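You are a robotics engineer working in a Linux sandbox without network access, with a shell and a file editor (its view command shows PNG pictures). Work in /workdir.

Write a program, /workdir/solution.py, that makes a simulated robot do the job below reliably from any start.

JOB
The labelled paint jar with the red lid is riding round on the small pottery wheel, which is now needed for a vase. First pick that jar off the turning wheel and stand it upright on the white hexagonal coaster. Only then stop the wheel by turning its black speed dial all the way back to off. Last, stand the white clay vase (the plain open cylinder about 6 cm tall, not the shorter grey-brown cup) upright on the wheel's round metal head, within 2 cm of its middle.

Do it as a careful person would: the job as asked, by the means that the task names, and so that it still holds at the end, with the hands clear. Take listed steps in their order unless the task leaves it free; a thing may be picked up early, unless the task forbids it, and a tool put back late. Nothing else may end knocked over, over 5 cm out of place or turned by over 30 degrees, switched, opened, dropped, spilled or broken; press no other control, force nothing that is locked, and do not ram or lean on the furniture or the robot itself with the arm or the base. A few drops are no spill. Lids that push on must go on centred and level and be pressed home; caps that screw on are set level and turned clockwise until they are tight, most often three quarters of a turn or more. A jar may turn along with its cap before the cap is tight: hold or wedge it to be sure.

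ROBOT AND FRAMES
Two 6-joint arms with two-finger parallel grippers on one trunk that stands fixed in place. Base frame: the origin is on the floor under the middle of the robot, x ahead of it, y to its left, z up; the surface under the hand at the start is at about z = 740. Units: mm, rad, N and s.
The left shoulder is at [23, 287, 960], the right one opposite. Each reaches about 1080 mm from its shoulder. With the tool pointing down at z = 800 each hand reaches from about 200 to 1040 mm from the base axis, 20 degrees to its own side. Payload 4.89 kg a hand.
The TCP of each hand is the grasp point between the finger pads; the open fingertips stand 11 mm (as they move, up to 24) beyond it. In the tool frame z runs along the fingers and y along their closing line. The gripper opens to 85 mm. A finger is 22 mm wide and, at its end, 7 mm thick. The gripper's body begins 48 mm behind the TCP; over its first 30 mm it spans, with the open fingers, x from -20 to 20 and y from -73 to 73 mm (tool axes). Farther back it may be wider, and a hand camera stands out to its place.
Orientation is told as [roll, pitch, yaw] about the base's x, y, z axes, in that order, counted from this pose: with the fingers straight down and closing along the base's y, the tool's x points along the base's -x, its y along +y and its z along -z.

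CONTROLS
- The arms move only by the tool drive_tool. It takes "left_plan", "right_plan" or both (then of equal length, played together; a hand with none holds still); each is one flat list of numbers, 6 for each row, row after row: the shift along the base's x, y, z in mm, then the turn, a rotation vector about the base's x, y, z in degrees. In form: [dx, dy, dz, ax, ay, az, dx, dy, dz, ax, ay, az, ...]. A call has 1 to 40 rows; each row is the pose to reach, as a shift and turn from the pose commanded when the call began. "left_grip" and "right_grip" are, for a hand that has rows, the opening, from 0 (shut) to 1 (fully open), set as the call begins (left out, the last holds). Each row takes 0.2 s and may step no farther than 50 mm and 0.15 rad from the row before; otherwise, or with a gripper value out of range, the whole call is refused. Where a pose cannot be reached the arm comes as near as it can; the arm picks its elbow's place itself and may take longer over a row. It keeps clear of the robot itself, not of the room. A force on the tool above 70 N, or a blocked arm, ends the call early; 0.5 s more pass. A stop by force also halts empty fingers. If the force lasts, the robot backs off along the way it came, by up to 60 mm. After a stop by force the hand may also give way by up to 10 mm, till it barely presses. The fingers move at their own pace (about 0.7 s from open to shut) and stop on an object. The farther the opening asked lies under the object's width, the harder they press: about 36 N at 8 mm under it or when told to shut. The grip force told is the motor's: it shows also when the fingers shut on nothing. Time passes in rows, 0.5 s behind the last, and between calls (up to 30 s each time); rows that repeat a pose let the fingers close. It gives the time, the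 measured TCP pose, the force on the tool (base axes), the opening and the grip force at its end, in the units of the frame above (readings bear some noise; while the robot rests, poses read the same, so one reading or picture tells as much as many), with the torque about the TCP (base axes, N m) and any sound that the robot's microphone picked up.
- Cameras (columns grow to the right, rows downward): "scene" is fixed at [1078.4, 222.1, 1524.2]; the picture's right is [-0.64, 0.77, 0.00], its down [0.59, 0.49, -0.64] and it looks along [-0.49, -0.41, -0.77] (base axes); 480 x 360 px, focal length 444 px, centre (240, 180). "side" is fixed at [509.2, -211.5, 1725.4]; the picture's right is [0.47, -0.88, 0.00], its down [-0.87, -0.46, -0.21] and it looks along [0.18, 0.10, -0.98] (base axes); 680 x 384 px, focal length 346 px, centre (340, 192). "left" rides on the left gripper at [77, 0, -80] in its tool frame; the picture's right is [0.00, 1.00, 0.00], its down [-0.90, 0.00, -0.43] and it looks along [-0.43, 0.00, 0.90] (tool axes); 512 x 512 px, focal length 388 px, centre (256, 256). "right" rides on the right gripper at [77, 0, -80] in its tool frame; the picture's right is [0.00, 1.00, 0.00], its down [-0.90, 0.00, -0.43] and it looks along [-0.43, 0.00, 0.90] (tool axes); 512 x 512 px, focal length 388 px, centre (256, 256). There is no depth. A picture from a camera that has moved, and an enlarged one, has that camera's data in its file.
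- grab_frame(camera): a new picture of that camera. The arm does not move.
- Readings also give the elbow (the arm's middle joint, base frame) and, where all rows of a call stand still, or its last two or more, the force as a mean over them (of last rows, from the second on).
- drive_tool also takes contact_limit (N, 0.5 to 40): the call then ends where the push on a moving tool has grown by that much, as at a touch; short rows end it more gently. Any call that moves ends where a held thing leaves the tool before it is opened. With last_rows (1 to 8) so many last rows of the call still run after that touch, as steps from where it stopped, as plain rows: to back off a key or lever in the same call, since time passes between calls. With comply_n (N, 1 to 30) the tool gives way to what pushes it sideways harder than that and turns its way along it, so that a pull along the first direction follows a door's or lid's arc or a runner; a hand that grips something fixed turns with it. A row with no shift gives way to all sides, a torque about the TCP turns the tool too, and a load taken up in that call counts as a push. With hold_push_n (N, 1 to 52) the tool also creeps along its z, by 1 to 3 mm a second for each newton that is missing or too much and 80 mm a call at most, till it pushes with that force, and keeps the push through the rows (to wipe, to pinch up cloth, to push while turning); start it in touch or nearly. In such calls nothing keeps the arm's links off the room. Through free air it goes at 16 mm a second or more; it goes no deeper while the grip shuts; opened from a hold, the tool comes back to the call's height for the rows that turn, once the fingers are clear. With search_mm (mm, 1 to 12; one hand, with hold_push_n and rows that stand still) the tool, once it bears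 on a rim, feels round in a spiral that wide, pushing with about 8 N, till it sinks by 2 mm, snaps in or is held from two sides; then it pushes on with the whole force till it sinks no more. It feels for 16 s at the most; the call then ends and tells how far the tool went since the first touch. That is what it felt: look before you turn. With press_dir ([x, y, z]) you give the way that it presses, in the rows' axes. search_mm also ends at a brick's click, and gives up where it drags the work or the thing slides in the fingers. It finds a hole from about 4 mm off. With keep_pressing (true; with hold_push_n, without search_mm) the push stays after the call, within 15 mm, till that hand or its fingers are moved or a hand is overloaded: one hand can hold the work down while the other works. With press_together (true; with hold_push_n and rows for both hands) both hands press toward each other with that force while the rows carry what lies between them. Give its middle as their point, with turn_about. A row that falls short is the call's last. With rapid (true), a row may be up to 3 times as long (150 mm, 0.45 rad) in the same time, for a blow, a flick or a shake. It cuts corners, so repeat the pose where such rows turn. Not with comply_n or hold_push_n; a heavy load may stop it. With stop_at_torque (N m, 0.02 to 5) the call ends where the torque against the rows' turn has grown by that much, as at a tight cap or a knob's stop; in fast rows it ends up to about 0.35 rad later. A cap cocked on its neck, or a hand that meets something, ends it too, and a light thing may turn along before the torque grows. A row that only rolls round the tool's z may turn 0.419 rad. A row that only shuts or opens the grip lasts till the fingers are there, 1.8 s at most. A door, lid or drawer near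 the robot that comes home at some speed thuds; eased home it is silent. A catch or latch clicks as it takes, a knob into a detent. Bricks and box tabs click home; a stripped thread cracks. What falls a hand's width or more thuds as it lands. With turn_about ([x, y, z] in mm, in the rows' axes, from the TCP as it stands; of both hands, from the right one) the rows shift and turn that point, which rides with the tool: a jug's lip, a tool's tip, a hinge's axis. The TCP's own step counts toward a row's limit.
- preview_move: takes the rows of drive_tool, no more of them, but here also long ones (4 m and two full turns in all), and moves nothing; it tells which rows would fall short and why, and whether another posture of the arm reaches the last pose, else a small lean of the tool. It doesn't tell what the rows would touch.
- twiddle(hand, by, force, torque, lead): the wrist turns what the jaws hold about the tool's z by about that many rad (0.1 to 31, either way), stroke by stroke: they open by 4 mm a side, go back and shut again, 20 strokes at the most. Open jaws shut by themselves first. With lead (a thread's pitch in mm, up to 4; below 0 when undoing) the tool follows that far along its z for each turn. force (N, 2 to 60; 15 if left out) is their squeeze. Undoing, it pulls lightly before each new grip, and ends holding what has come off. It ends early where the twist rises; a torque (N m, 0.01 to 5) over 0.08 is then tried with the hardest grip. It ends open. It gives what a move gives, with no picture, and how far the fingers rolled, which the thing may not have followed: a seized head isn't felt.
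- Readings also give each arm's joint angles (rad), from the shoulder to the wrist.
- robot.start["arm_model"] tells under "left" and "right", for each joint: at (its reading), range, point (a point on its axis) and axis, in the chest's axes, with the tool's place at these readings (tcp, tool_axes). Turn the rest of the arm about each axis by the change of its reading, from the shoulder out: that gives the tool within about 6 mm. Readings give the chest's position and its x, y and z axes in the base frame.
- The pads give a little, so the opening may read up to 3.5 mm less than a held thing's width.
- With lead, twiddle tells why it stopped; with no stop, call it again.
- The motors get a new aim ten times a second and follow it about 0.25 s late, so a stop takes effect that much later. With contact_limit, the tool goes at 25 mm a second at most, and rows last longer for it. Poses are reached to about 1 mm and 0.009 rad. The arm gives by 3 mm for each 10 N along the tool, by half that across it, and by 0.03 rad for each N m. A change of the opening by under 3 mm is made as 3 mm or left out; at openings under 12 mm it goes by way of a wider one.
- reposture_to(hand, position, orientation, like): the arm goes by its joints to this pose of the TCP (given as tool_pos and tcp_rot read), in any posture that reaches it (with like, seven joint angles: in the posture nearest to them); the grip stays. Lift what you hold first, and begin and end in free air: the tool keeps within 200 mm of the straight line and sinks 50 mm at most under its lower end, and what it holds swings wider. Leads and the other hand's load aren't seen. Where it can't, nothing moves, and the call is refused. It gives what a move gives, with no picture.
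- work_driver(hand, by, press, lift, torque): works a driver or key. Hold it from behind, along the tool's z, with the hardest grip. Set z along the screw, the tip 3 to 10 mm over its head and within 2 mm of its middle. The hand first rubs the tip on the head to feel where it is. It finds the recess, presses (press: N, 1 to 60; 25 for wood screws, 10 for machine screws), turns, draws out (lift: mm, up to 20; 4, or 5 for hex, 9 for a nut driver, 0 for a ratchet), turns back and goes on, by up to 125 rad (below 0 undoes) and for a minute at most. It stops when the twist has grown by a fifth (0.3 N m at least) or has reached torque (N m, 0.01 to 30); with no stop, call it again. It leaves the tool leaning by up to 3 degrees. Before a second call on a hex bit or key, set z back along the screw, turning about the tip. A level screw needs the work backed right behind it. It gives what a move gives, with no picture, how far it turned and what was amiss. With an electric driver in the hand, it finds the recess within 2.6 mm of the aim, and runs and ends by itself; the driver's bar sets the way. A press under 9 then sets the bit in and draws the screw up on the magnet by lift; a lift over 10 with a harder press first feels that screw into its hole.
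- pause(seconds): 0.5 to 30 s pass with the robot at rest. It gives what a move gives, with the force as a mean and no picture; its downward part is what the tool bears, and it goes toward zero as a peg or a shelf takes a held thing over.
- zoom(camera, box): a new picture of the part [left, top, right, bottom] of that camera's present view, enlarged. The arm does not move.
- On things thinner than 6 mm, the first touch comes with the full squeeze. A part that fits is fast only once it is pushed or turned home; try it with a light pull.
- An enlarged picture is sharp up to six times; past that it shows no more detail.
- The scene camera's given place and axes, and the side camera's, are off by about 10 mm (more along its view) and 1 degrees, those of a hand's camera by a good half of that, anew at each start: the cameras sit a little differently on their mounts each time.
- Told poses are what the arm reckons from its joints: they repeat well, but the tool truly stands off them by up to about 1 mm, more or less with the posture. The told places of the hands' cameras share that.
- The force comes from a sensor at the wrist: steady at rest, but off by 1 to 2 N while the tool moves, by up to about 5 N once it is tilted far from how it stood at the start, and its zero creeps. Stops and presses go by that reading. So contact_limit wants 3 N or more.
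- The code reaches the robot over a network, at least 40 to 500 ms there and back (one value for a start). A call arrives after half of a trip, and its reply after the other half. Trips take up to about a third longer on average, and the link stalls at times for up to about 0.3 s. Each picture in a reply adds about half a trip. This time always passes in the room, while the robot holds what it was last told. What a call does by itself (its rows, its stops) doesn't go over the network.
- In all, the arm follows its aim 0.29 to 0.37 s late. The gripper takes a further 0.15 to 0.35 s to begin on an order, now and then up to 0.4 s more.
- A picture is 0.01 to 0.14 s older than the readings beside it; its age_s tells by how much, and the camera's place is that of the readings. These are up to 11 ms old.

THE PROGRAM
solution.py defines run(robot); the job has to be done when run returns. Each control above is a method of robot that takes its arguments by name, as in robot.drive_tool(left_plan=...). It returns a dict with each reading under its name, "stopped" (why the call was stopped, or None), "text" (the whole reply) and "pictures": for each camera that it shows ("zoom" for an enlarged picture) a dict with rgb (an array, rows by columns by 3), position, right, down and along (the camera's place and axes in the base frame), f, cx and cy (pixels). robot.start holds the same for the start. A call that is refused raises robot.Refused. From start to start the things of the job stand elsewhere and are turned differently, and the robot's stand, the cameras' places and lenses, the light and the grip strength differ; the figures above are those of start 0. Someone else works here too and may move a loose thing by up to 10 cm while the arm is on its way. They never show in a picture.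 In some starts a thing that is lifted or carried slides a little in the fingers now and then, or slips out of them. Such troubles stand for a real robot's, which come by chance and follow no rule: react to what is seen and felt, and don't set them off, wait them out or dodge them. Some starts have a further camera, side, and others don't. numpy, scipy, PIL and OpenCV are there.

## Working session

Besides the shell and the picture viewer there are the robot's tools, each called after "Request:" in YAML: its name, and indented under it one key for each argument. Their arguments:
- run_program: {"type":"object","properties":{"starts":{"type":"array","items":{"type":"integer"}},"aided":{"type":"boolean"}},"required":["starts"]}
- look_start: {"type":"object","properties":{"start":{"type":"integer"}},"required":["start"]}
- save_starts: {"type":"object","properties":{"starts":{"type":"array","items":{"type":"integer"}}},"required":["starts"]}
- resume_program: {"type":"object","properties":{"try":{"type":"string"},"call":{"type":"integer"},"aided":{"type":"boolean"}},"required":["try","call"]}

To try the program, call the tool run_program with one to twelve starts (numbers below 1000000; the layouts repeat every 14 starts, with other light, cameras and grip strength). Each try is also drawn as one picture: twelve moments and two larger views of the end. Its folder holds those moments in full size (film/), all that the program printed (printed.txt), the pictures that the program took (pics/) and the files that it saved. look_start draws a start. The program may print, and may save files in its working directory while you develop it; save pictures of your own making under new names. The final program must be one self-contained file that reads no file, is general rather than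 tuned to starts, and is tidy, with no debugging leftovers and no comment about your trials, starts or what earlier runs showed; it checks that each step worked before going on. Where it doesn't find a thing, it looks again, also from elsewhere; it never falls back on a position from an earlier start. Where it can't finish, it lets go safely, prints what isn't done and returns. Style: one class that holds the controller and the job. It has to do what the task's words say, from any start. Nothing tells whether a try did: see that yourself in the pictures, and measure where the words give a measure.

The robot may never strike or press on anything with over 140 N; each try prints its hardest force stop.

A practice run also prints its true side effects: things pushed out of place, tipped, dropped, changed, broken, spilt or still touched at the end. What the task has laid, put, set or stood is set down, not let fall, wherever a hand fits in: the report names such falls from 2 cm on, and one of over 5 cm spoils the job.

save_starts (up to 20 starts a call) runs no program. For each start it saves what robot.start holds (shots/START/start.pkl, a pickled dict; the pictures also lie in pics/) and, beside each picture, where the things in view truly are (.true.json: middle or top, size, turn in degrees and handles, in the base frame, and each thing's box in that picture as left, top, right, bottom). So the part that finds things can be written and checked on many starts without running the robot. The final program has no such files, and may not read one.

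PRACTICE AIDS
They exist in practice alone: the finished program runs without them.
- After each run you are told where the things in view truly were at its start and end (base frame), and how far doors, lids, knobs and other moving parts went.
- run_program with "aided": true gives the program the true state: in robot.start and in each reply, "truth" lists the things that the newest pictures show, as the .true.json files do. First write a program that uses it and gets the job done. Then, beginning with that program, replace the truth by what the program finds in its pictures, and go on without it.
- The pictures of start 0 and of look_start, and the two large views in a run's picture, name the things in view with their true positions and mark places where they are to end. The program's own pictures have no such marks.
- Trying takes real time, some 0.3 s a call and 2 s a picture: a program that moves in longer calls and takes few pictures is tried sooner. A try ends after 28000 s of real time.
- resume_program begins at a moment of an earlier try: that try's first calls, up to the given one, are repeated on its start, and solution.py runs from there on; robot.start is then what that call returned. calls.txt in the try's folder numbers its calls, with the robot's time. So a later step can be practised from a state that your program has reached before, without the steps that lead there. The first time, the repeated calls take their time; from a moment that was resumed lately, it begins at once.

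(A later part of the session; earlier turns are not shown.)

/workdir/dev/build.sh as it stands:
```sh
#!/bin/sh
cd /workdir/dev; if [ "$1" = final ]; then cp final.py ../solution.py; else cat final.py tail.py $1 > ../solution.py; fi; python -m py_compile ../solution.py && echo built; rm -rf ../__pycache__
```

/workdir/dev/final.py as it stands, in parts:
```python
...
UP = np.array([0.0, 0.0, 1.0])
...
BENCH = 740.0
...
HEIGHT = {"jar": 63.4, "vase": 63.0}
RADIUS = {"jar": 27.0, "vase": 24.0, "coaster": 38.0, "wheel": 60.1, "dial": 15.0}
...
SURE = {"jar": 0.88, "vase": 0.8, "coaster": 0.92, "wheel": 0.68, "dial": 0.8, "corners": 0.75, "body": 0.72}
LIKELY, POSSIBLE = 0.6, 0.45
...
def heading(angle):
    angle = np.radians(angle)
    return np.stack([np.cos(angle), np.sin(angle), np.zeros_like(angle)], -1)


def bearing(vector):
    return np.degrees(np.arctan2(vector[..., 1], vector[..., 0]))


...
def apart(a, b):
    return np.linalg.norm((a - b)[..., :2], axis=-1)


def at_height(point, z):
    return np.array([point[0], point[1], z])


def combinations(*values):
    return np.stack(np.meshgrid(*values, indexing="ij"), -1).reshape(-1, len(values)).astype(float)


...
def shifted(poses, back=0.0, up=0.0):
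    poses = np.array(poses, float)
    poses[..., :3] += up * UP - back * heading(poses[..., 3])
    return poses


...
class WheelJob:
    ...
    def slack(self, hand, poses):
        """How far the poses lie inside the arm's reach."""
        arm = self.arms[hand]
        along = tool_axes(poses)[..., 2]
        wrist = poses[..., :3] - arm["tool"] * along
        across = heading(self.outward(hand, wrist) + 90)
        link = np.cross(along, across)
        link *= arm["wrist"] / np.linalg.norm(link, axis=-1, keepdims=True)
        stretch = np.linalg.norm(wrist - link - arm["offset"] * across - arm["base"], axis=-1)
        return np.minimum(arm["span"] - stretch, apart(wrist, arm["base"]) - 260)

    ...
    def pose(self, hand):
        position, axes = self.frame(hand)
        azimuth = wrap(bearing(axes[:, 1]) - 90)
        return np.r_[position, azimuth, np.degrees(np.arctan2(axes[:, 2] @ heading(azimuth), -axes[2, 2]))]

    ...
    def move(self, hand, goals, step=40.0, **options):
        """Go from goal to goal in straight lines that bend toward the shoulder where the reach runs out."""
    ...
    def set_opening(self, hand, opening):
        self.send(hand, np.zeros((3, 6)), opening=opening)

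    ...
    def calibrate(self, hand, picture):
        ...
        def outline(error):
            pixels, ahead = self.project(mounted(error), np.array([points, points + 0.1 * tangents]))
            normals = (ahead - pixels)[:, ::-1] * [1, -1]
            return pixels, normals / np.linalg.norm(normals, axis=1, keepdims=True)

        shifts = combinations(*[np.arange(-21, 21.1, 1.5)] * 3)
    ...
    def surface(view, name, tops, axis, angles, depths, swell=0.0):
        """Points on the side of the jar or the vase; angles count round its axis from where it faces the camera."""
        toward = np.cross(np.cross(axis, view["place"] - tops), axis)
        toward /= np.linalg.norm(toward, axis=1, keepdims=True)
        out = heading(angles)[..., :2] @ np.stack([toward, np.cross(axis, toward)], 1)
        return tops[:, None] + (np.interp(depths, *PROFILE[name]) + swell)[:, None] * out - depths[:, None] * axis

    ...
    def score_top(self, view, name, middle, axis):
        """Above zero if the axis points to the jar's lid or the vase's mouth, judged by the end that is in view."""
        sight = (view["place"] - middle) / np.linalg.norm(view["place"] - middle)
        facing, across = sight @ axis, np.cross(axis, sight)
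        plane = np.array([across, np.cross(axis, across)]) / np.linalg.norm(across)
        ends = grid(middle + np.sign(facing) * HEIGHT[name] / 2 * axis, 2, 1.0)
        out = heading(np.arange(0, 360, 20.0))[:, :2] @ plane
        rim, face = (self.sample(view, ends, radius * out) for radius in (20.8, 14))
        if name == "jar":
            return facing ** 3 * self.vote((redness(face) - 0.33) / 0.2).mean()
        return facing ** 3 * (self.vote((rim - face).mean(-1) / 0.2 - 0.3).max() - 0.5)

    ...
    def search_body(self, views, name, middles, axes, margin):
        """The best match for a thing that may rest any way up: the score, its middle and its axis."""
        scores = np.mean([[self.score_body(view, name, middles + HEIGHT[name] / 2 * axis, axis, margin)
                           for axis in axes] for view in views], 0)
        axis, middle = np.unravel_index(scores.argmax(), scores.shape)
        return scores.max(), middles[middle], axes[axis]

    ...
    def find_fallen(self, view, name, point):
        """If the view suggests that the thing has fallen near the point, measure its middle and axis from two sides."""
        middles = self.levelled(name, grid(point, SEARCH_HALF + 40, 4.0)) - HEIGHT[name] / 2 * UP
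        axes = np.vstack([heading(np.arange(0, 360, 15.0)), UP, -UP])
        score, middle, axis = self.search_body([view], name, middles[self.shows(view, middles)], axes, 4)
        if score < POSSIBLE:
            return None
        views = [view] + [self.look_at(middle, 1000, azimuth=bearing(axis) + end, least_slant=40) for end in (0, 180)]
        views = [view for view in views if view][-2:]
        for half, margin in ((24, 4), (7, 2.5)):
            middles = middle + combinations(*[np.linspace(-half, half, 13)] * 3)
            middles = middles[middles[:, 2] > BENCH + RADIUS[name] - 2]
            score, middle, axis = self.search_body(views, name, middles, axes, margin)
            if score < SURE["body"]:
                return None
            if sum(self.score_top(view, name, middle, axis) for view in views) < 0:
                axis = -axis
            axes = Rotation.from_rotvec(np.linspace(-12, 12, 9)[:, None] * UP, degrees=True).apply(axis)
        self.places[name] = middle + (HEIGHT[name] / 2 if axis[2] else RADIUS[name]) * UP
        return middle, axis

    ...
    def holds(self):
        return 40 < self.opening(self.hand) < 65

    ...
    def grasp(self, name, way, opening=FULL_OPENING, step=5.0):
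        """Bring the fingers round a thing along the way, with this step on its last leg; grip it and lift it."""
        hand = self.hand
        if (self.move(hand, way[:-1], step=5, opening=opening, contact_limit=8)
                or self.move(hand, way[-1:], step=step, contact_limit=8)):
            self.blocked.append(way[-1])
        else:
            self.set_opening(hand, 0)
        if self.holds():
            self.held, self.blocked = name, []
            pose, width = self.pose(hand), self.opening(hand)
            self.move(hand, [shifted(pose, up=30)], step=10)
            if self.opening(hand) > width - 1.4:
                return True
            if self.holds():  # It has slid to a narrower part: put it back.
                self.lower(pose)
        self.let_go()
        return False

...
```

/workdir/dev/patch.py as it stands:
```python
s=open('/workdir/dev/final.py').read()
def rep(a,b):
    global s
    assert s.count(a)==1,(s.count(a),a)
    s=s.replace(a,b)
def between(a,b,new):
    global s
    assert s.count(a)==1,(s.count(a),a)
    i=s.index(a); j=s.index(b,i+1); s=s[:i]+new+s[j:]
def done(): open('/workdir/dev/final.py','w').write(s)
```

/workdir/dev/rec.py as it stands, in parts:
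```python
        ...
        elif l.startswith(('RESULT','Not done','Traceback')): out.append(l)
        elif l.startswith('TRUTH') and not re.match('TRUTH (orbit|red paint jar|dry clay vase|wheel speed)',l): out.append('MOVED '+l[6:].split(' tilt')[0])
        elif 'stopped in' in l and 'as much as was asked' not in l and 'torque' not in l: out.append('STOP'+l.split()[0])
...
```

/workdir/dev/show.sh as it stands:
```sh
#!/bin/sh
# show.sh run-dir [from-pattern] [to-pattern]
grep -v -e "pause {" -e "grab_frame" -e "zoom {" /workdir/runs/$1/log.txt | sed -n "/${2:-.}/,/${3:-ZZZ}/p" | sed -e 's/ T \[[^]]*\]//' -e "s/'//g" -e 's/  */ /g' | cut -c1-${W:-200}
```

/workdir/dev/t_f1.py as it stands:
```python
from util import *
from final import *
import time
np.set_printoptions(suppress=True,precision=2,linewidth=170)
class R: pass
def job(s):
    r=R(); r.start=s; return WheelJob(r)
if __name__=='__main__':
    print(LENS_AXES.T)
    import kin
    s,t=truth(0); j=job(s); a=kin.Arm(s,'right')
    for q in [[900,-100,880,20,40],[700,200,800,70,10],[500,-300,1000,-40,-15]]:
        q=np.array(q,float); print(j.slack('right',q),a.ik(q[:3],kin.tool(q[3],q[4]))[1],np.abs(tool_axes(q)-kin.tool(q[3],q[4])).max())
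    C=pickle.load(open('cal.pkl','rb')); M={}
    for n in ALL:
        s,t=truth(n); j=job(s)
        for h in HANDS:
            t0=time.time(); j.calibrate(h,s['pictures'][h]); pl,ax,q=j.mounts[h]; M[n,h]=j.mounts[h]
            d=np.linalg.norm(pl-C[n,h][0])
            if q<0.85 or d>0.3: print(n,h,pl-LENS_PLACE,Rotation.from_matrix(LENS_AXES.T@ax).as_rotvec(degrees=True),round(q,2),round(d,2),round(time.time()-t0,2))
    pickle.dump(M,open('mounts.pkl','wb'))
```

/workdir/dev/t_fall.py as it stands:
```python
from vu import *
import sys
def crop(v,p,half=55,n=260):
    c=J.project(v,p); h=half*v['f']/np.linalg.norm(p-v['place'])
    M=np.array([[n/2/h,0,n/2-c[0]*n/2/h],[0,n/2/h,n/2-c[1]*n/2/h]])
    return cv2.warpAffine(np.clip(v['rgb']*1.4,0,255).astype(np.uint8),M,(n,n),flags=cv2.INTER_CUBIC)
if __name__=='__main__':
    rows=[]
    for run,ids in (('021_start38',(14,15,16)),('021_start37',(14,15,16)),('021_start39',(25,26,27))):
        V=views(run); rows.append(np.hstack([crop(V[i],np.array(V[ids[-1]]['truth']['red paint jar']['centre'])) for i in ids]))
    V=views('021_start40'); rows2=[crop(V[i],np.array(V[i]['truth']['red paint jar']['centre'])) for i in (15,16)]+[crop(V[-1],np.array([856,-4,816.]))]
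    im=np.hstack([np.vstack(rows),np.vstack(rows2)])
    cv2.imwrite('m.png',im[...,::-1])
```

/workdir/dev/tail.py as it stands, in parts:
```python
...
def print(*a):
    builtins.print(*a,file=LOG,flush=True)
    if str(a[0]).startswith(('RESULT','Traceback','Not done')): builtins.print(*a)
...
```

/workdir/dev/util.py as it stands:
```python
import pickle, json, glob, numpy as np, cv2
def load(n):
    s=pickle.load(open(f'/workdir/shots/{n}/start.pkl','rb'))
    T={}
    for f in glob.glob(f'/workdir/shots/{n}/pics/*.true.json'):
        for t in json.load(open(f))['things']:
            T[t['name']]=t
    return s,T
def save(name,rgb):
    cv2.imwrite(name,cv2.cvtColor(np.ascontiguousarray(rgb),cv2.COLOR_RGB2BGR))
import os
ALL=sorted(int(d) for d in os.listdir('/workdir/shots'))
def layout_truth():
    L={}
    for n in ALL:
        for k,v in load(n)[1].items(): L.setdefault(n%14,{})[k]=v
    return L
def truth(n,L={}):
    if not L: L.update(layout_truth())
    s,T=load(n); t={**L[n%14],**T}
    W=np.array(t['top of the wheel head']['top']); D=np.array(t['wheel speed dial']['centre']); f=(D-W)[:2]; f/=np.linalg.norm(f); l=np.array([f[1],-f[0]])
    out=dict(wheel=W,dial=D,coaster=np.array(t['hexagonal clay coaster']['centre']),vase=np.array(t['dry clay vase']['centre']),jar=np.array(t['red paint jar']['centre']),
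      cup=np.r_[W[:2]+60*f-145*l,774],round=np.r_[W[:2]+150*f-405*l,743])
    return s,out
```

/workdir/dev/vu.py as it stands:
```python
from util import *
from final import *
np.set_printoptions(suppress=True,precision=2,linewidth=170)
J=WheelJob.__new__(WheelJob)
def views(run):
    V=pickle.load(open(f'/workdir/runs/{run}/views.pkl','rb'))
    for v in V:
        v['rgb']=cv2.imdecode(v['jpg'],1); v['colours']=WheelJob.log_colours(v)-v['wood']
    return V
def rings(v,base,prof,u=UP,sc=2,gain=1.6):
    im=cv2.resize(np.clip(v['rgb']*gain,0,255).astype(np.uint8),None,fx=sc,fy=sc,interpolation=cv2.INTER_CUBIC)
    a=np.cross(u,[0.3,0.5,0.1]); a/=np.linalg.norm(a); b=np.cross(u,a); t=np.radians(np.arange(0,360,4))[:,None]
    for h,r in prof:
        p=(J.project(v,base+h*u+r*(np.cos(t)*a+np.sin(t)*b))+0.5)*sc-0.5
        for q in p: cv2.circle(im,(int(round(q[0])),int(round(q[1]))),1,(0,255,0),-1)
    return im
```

```bash
cd /workdir && W=170 sh dev/show.sh 022_start37 "INJECT jar 99" | grep -v -e "^let_go" -e "= pick" | head -40; W=170 sh dev/show.sh 022_start39 "INJECT" | head -22; cd dev; python - <<'E'
from t_fall import *
V=views('022_start39'); t=V[15]['truth']; print(t['red paint jar'],t['red paint jar lid'])
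a=np.hstack([crop(V[i],np.array(t['red paint jar']['centre']),75,340) for i in (14,15,16)])
V=views('022_start37'); ids=[i for i,v in enumerate(V) if v['n']>90][:3]; print(ids)
b=np.hstack([crop(V[i],np.array([861,-43,779.]),95,340) for i in ids])
cv2.imwrite('m.png',np.vstack([a,b])[...,::-1])
E
```

```text
INJECT jar 99 of 430
 #87 t=271.4 r rows=7 {} -> [909. -55.1 925.8 15. 39.8] F [ 2.1 -1.6 -0.1] open 53.5 20.7 
 TRUTH red paint jar [914. -54. 921.] tilt 0 now None
 #88 t=273.0 r rows=4 {right_grip: 0.77} -> [850. -58.7 924.6 16.8 40.2] F [ 1.6 -1.7 0.8] open 65.9 0.1 heard: thud
 TRUTH red paint jar [860. -43. 779.] tilt 4 now None
 TRUTH damp clay tile [790. -57. 752.] tilt 0 now None
 #89 t=275.1 r rows=3 {right_grip: 0.0} -> [850. -58.7 924.6 16.8 40.2] F [ 1.4 -1.8 0.8] open 0.0 15.8 
 #90 t=277.4 r rows=3 {right_grip: 1.0} -> [850. -58.7 924.6 16.8 40.2] F [ 1.5 -1.4 1. ] open 85.3 0.1 
 #91 t=280.1 r rows=9 {} -> [811.6 -70.3 994.7 16.8 40.2] F [ 1.2 -1.3 1. ] open 85.3 0.1 
 #92 t=282.9 r rows=10 {right_grip: 1.0} -> [850.2 -58.7 959.9 15.8 0. ] F [0. 0.3 0.5] open 85.3 0.1 
 search jar z 803 [(0.99, [865.3, -41.1]), (0.27, [833.6, -60.1])] err [5.3 1.9]
pick jar right [865.3 -41.1 774.4 41.5 40. ]
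 #95 t=287.8 r rows=13 {right_grip: 1.0} -> [835.4 -67.4 844.9 41.4 40. ] F [ 1.2 -1.1 0.8] open 85.3 0.1 
 search jar z 809 [(0.79, [865.3, -38.8]), (0.47, [866.8, -51.9])] err [5.3 4.2]
 #98 t=292.2 r rows=12 {contact_limit: 8, right_grip: 1.0} -> [865. -40.4 817. 41.4 40. ] F [ 1. -1.7 0.4] open 85.3 0.1 
 #99 t=294.7 r rows=10 {contact_limit: 8} -> [866.4 -39. 785.9 42.1 40. ] F [ 1.7 -1.1 0.9] open 85.3 0.1 stopped in row 10 (right hand): the force on the tool changed by
 #100 t=296.0 r rows=3 {right_grip: 1.0} -> [866.4 -39.1 785.8 42.1 40.1] F [ 1.4 -1.5 0.4] open 85.3 0.0 
 #101 t=298.6 r rows=9 {} -> [836.8 -65.9 856. 42.1 40.2] F [ 1.6 -1.2 0.5] open 85.3 0.2 
 #102 t=301.9 r rows=13 {right_grip: 1.0} -> [857.4 -43.3 960.7 16.5 2.8] F [-0.7 0.8 0.4] open 85.3 0.1 
 search jar z 803 [(0.99, [865.5, -41.9]), (0.32, [833.7, -52.5])] err [5.5 1.1]
pick jar right [865.5 -41.9 774.4 41.5 40. ]
 #105 t=306.7 r rows=12 {right_grip: 1.0} -> [835.7 -68.5 844.1 41.3 40. ] F [ 0.8 -1.3 1. ] open 85.3 0.1 
 search jar z 809 [(0.8, [865.0, -38.9]), (0.44, [869.6, -50.0])] err [5. 4.1]
 #108 t=311.1 r rows=12 {contact_limit: 8, right_grip: 1.0} -> [865. -40.7 816.9 41.4 39.9] F [ 0.5 -1.3 0.4] open 85.3 0.1 
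 #109 t=313.6 r rows=10 {contact_limit: 8} -> [866. -39.6 785.6 42. 40.3] F [ 1.2 -1.7 1.1] open 85.3 0.1 stopped in row 10 (right hand): the force on the tool changed by
 #110 t=314.9 r rows=3 {right_grip: 1.0} -> [866. -39.6 786.4 42. 40.4] F [ 1.3 -1.5 1.2] open 85.3 0.1 
 #111 t=317.5 r rows=9 {} -> [836.4 -66.4 856.4 41.9 40.5] F [ 1.5 -1.2 0.8] open 85.3 0.0 
 #112 t=320.8 r rows=13 {right_grip: 1.0} -> [857.6 -44.5 959.9 16.2 2.9] F [-0.6 0.5 0.8] open 85.3 0.1 
 search jar z 803 [(0.99, [865.1, -41.8]), (0.33, [835.5, -50.7])] err [5.1 1.2]
pick jar right [865.1 -41.8 774.4 41.5 40. ]
 #115 t=325.5 r rows=12 {right_grip: 1.0} -> [835.7 -68.4 844.6 41.7 39.9] F [ 1.2 -1.3 1.3] open 85.3 0.0 
 search jar z 809 [(0.8, [865.2, -39.5]), (0.44, [869.7, -51.6])] err [5.2 3.5]
 #118 t=329.9 r rows=12 {contact_limit: 8, right_grip: 1.0} -> [865.2 -40.4 816.9 41.7 39.9] F [ 0.5 -2.4 0.7] open 85.3 0.0 
 #119 t=332.4 r rows=10 {contact_limit: 8} -> [865.3 -40.1 787.2 41.2 40.3] F [ 1.2 -1.7 1.3] open 85.3 0.0 stopped in row 9 (right hand): the force on the tool changed b
 #120 t=333.7 r rows=3 {right_grip: 1.0} -> [865.3 -40.1 787.5 41.2 40.3] F [ 1.3 -1.9 0.8] open 85.3 0.1 
 #121 t=336.3 r rows=9 {} -> [835.3 -67.1 857. 41.2 40.3] F [ 1.6 -1.6 1. ] open 85.3 0.0 
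 #122 t=339.4 r rows=12 {right_grip: 1.0} -> [856.2 -43.7 960.1 16.9 3. ] F [-0.7 -0.1 0. ] open 85.3 0.1 
 search jar z 803 [(0.99, [865.2, -41.8]), (0.29, [834.7, -50.0])] err [5.2 1.2]
pick jar right [865.2 -41.8 774.4 41.5 40. ]
 #125 t=344.1 r rows=12 {right_grip: 1.0} -> [835.6 -68.5 844.4 41.6 39.8] F [ 1.5 -1.6 1.3] open 85.3 0.0 
INJECT jar 78 of 467
 #33 t=102.9 r rows=6 {} -> [895.1 -82.2 924.9 14.3 40. ] F [ 0. 1.2 -1.6] open 53.8 33.4 
 TRUTH red paint jar [889. -83. 920.] tilt 0 now None
 #34 t=104.4 r rows=4 {right_grip: 0.72} -> [835.9 -79.9 925. 15.6 40.5] F [ 0.1 1.2 -0.4] open 61.4 0.2 
 TRUTH red paint jar [814. -68. 785.] tilt 162 now None
 #35 t=106.5 r rows=3 {right_grip: 0.0} -> [836. -79.9 925. 15.7 40.5] F [ 0.2 1.3 -0.3] open 0.0 24.1 
let_go
 #36 t=108.8 r rows=3 {right_grip: 1.0} -> [836. -79.9 925. 15.7 40.5] F [ 0.1 1.4 -0.4] open 85.1 0.0 
 #37 t=111.4 r rows=9 {} -> [797.5 -90.7 994.6 15.6 40.5] F [0.8 1.1 0. ] open 85.1 0.0 
 #38 t=114.1 r rows=10 {right_grip: 1.0} -> [843.9 -77.7 960. 14.7 -3.1] F [ 0. -0.2 0.5] open 85.1 0.1 
 search jar z 803 [(0.72, [807.9, -72.1]), (0.2, [773.5, -73.9])] err [-6.1 -3.1]
find_fallen jar [836. -79.9 803.4]
 body jar [14] 0.8 [808. -75.9 771.7] 0 1.0 err [ -6. -6.9 -12.3]
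 #41 t=119.5 r rows=9 {right_grip: 1.0} -> [ 680.2 -76.5 1000.3 0.3 22. ] F [-0.3 0.8 -0.8] open 85.1 0.0 
 #44 t=124.9 r rows=17 {right_grip: 1.0} -> [ 851.8 -195.6 1000.3 110. 22. ] F [ 1.1 -0.9 0.7] open 85.1 0.0 
 body jar [15, 16] 0.75 [820. -67.9 779.7] 0 1.0 err [ 6. 1.1 -4.3]
 body jar [15, 16] 0.67 [817.7 -65.6 786.7] 0 -0.9999999999999999 err [3.7 3.4 2.7]
 #47 t=131.3 r rows=17 {right_grip: 1.0} -> [ 763.4 -99.2 1029.8 14.6 12. ] F [ 0.3 -0.1 -0.6] open 85.1 0.2 
 search jar z 803 [(0.65, [804.1, -72.6]), (0.3, [804.7, -103.6])] err [-9.9 -3.7]
find_fallen jar [836. -79.9 803.4]
 body jar [17] 0.92 [824. -67.9 771.7] -180 -1.0 err [ 10. 1.1 -12.3]
 #50 t=139.1 r rows=17 {right_grip: 1.0} -> [ 868.1 -187.8 999.6 109.7 22. ] F [ 0.9 -0.9 1.2] open 85.1 0.2 
{'name': 'red paint jar', 'centre': [814.0, -69.0, 784.0], 'size': [54.0, 54.0, 60.0], 'yaw': 29.0, 'tilt': 161, 'foot_top_z': [745.0, 823.0]} {'name': 'red paint jar lid', 'centre': [808.0, -75.0, 759.0], 'size': [51.0, 51.0, 13.0], 'yaw': 29.0, 'tilt': 161, 'foot_top_z': [742.0, 775.0]}
[21, 22, 23]
```

View /workdir/dev/m.png

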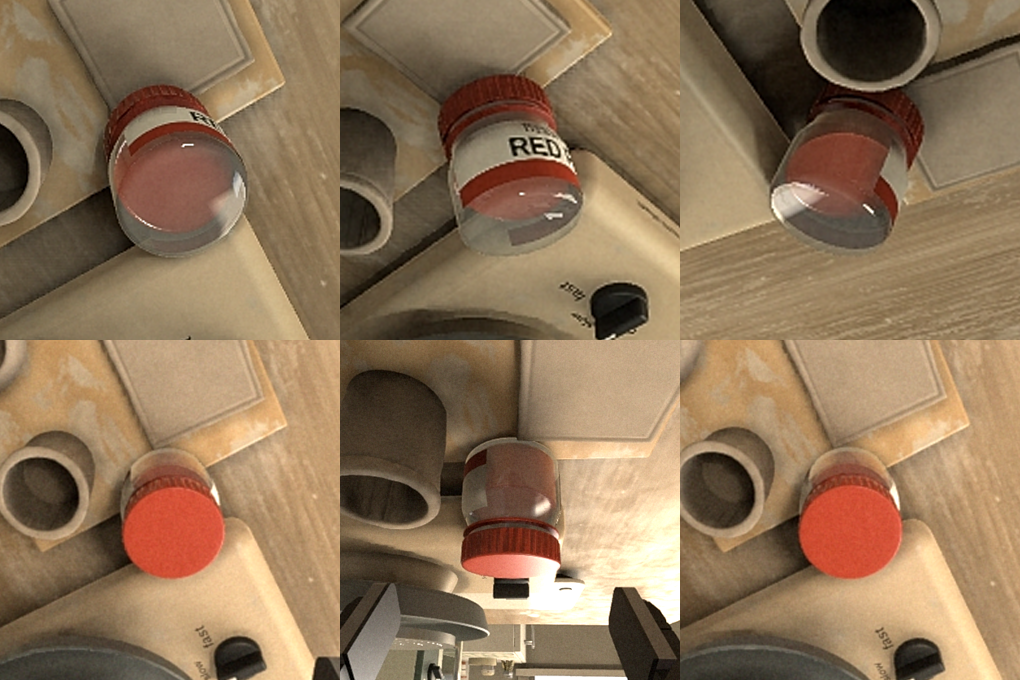

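```bash
cd /workdir/dev && cat > p8.py <<'E'
from patch import *
between('        for half, margin in ((24, 4), (7, 2.5)):','        self.places[name] = middle + (HEIGHT','''        for half, lean in ((24, 0.25), (9, 0.12), (4, 0.05), (2, 0)):
            middles = middle + combinations(*[np.linspace(-half, half, 11)] * 3)
            middles = middles[middles[:, 2] > BENCH + RADIUS[name] - 2]
            score, middle, axis = self.search_body(views, name, middles, axes, 2.4 + half / 15)
            if score < (LIKELY if lean else SURE["body"]):
                return None
            if sum(self.score_top(view, name, middle, axis) for view in views) < 0:
                axis = -axis
            axes = unit(axis + combinations(*[[-lean, 0, lean]] * 3))
        axis = np.sign(axis[2]) * UP if abs(axis[2]) > 0.7 else heading(bearing(axis))
''')
rep('''def at_height(''','''def unit(vectors):
    return vectors / np.linalg.norm(vectors, axis=-1, keepdims=True)


def at_height(''')
rep('''        link = np.cross(along, across)
        link *= arm["wrist"] / np.linalg.norm(link, axis=-1, keepdims=True)
''','''        link = arm["wrist"] * unit(np.cross(along, across))
''')
rep('''            normals = (ahead - pixels)[:, ::-1] * [1, -1]
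            return pixels, normals / np.linalg.norm(normals, axis=1, keepdims=True)
''','''            return pixels, unit(ahead - pixels)[:, ::-1] * [1, -1]
''')
rep('''        toward = np.cross(np.cross(axis, view["place"] - tops), axis)
        toward /= np.linalg.norm(toward, axis=1, keepdims=True)
''','''        toward = unit(np.cross(np.cross(axis, view["place"] - tops), axis))
''')
rep('''        sight = (view["place"] - middle) / np.linalg.norm(view["place"] - middle)
        facing, across = sight @ axis, np.cross(axis, sight)
        plane = np.array([across, np.cross(axis, across)]) / np.linalg.norm(across)
''','''        sight = unit(view["place"] - middle)
        facing, across = sight @ axis, unit(np.cross(axis, sight))
''')
rep('''[:, :2] @ plane
''','''[:, :2] @ np.array([across, np.cross(axis, across)])
''')
between('        if (self.move(hand, way[:-1]','        if self.holds():\n            self.held','''        if (self.move(hand, way[:-1], step=5, opening=opening, contact_limit=8)
                or self.move(hand, way[-1:], step=step, contact_limit=8)):
            self.blocked.append(way[-1])
            self.move(hand, [shifted(self.pose(hand), up=2)])
        if np.linalg.norm((self.pose(hand) - way[-1])[:3]) < 15:
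            self.set_opening(hand, 0)
''')
done()
E
python p8.py; cat > t_ff2.py <<'E'
# offline: replay every find_fallen of logged runs
from vu import *
from t_f1 import job
import re,time,sys,glob
for d in sorted(sum((glob.glob('/workdir/runs/'+p) for p in sys.argv[1:]),[])):
    run=d.split('/')[-1]; V=views(run); j=job(truth(int(run.split('start')[1])%14)[0]); L=[l.strip() for l in open(d+'/log.txt')]; seen=set()
    for k,l in enumerate(L):
        m=re.match(r'body (\w+) \[(\d+), (\d+)\]',l)
        if not m or m[0] in seen: continue
        seen.add(m[0]); name=m[1]; first=[re.match(r'body \w+ \[(\d+)\] \S+ \[(.*?)\]',x) for x in L[max(k-14,0):k]]; first=[f for f in first if f][-1]
        ids=[int(first[1]),int(m[2]),int(m[3])]; t=V[ids[-1]]['truth']; c=np.array(t['red paint jar' if name=='jar' else 'dry clay vase']['centre'])
        j.places={'coaster':at_height(t['hexagonal clay coaster']['centre'],747),'wheel':np.array(t['top of the wheel head']['top']),'dial':at_height(t['wheel speed dial']['centre'],792)}
        q=[V[i] for i in ids[1:]]; j.look_at=lambda *a,**k: q.pop(0) if q else None
        a=(np.array(t['red paint jar lid']['centre'])-c)/27 if name=='jar' else np.zeros(3)
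        sc=[]; j.search_body=lambda *x: (sc.append(WheelJob.search_body(j,*x)),sc[-1])[1]
        r=j.find_fallen(V[ids[0]],name,np.array(first[2].split(),float))
        near=apart(sc[-1][1],c)<40
        if near or sc[-1][0]>0.55: print(run,name,ids,'TRUE' if near else 'other',[round(float(s[0]),2) for s in sc],None if r is None else (r[0]-c-1.7*a).round(1),sc[-1][2],a)
E
python t_ff2.py '021_*' '022_*' 2>&1 | awk '!s[$1 $2 $(NF-1) $(NF-2)]++' | cut -c1-170
```

```text
021_start37 jar [14, 15, 16] TRUE [0.94, 0.93, 0.94, 0.96, 0.96] [ 1.8 -0.7 -2.7] [-0.67 -0.74  0.05] [-0.67 -0.74  0.  ]
021_start37 jar [18, 19, 20] TRUE [0.95, 0.94, 0.94, 0.95, 0.95] [ 2.7 -0.9 -2.6] [-0.64 -0.76  0.05] [-0.63 -0.78 -0.04]
021_start37 jar [22, 23, 24] TRUE [0.94, 0.94, 0.94, 0.96, 0.96] [ 3.  -0.8 -2.6] [-0.64 -0.76 -0.05] [-0.63 -0.74 -0.04]
021_start37 jar [26, 27, 28] TRUE [0.95, 0.94, 0.95, 0.96, 0.96] [ 2.6 -0.8 -1.8] [-0.64 -0.76 -0.05] [-0.67 -0.74 -0.04]
021_start38 jar [14, 15, 16] TRUE [0.89, 0.8, 0.92, 0.91, 0.93] [-1.1 -2.4 -1.8] [0.41 0.91 0.  ] [ 0.33  0.93 -0.04]
021_start39 jar [14, 15, 16] TRUE [0.95, 0.93, 0.94, 0.95, 0.95] [ 0.7  1.6 -1.1] [-0.99 -0.11  0.06] [-1.   -0.04  0.  ]
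021_start39 jar [25, 26, 27] TRUE [0.95, 0.9, 0.95, 0.95, 0.96] [-1.3  1.8 -0.4] [-0.97 -0.12  0.22] [-0.96 -0.07  0.07]
021_start39 jar [30, 31, 32] TRUE [0.97, 0.91, 0.93, 0.93, 0.93] [-1.1  1.6  0.2] [-0.99 -0.12  0.12] [-1.   -0.07  0.07]
021_start39 jar [35, 36, 37] TRUE [0.95, 0.84, 0.9, 0.92, 0.92] [-0.9 -0.1  0.3] [-0.98 -0.05  0.17] [-1.   -0.11  0.11]
021_start39 jar [39, 40, 41] TRUE [0.95, 0.85, 0.93, 0.93, 0.93] [ 1.3 -1.2  2.3] [-0.99 -0.08  0.13] [-1.   -0.15  0.11]
021_start39 jar [43, 44, 45] TRUE [0.97, 0.96, 0.97, 0.98, 0.98] [ 1.9 -1.6 -2.1] [-0.97 -0.25  0.05] [-0.96 -0.19  0.11]
021_start39 jar [47, 48, 49] TRUE [0.94, 0.96, 0.97, 0.98, 0.98] [ 0.3 -1.6 -0.7] [-0.97 -0.24  0.06] [-1.   -0.19  0.11]
021_start39 jar [51, 52, 53] TRUE [0.95, 0.95, 0.96, 0.97, 0.97] [-0.6 -1.8 -0.3] [-0.98 -0.13  0.16] [-0.96 -0.22  0.11]
021_start40 jar [14, 15, 16] TRUE [0.61, 0.9, 0.94, 0.94, 0.95] [ 1.3  0.8 -2.2] [ 0.   -0.05  1.  ] [0. 0. 1.]
022_start38 jar [21, 22, 23] TRUE [0.96, 0.95, 0.97, 0.97, 0.97] [ 5.3 -4.8 -5. ] [-0.7   0.7  -0.12] [-0.7   0.74 -0.04]
022_start38 jar [25, 26, 27] TRUE [0.89, 0.91, 0.95, 0.95, 0.95] [ 1.8 -1.8 -1.8] [-0.44  0.9   0.05] [-0.37  0.93 -0.04]
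022_start38 vase [50, 51, 52] TRUE [0.99, 0.64, 0.96, 0.98, 0.98] [ 2.7 -2.4  0.1] [ 0.61 -0.76  0.23] [0. 0. 0.]
022_start39 jar [14, 15, 16] TRUE [0.8, 0.76, 0.81, 0.84, 0.85] [-0.   5.7  0.1] [-0.2  -0.52 -0.83] [-0.22 -0.22 -0.93]
022_start40 jar [14, 15, 16] TRUE [0.91, 0.84, 0.92, 0.93, 0.94] [ 2.  -5.4 -1.9] [-0.25  0.97  0.07] [-0.19  1.    0.  ]
022_start40 jar [25, 26, 27] TRUE [0.91, 0.86, 0.92, 0.93, 0.93] [ 3.1 -4.4 -1.9] [-0.73  0.67 -0.1 ] [-0.7  0.7  0. ]
022_start40 vase [39, 40, 41] other [0.63, 0.56] None [-0.26  0.97  0.  ] [0. 0. 0.]
```

```bash
cd /workdir/dev && sed -i 's/middles\[:, 2\] > BENCH + RADIUS\[name\] - 2\]/middles[:, 2] > BENCH + RADIUS[name] - 5]/' final.py && sed -i "s/TRUTH (orbit|red paint jar|dry clay vase|wheel speed)/TRUTH (orbit|red paint jar|dry clay vase|wheel speed|art brush|paper towel)/" rec.py && sh build.sh exp26.py
```

```text
built
```

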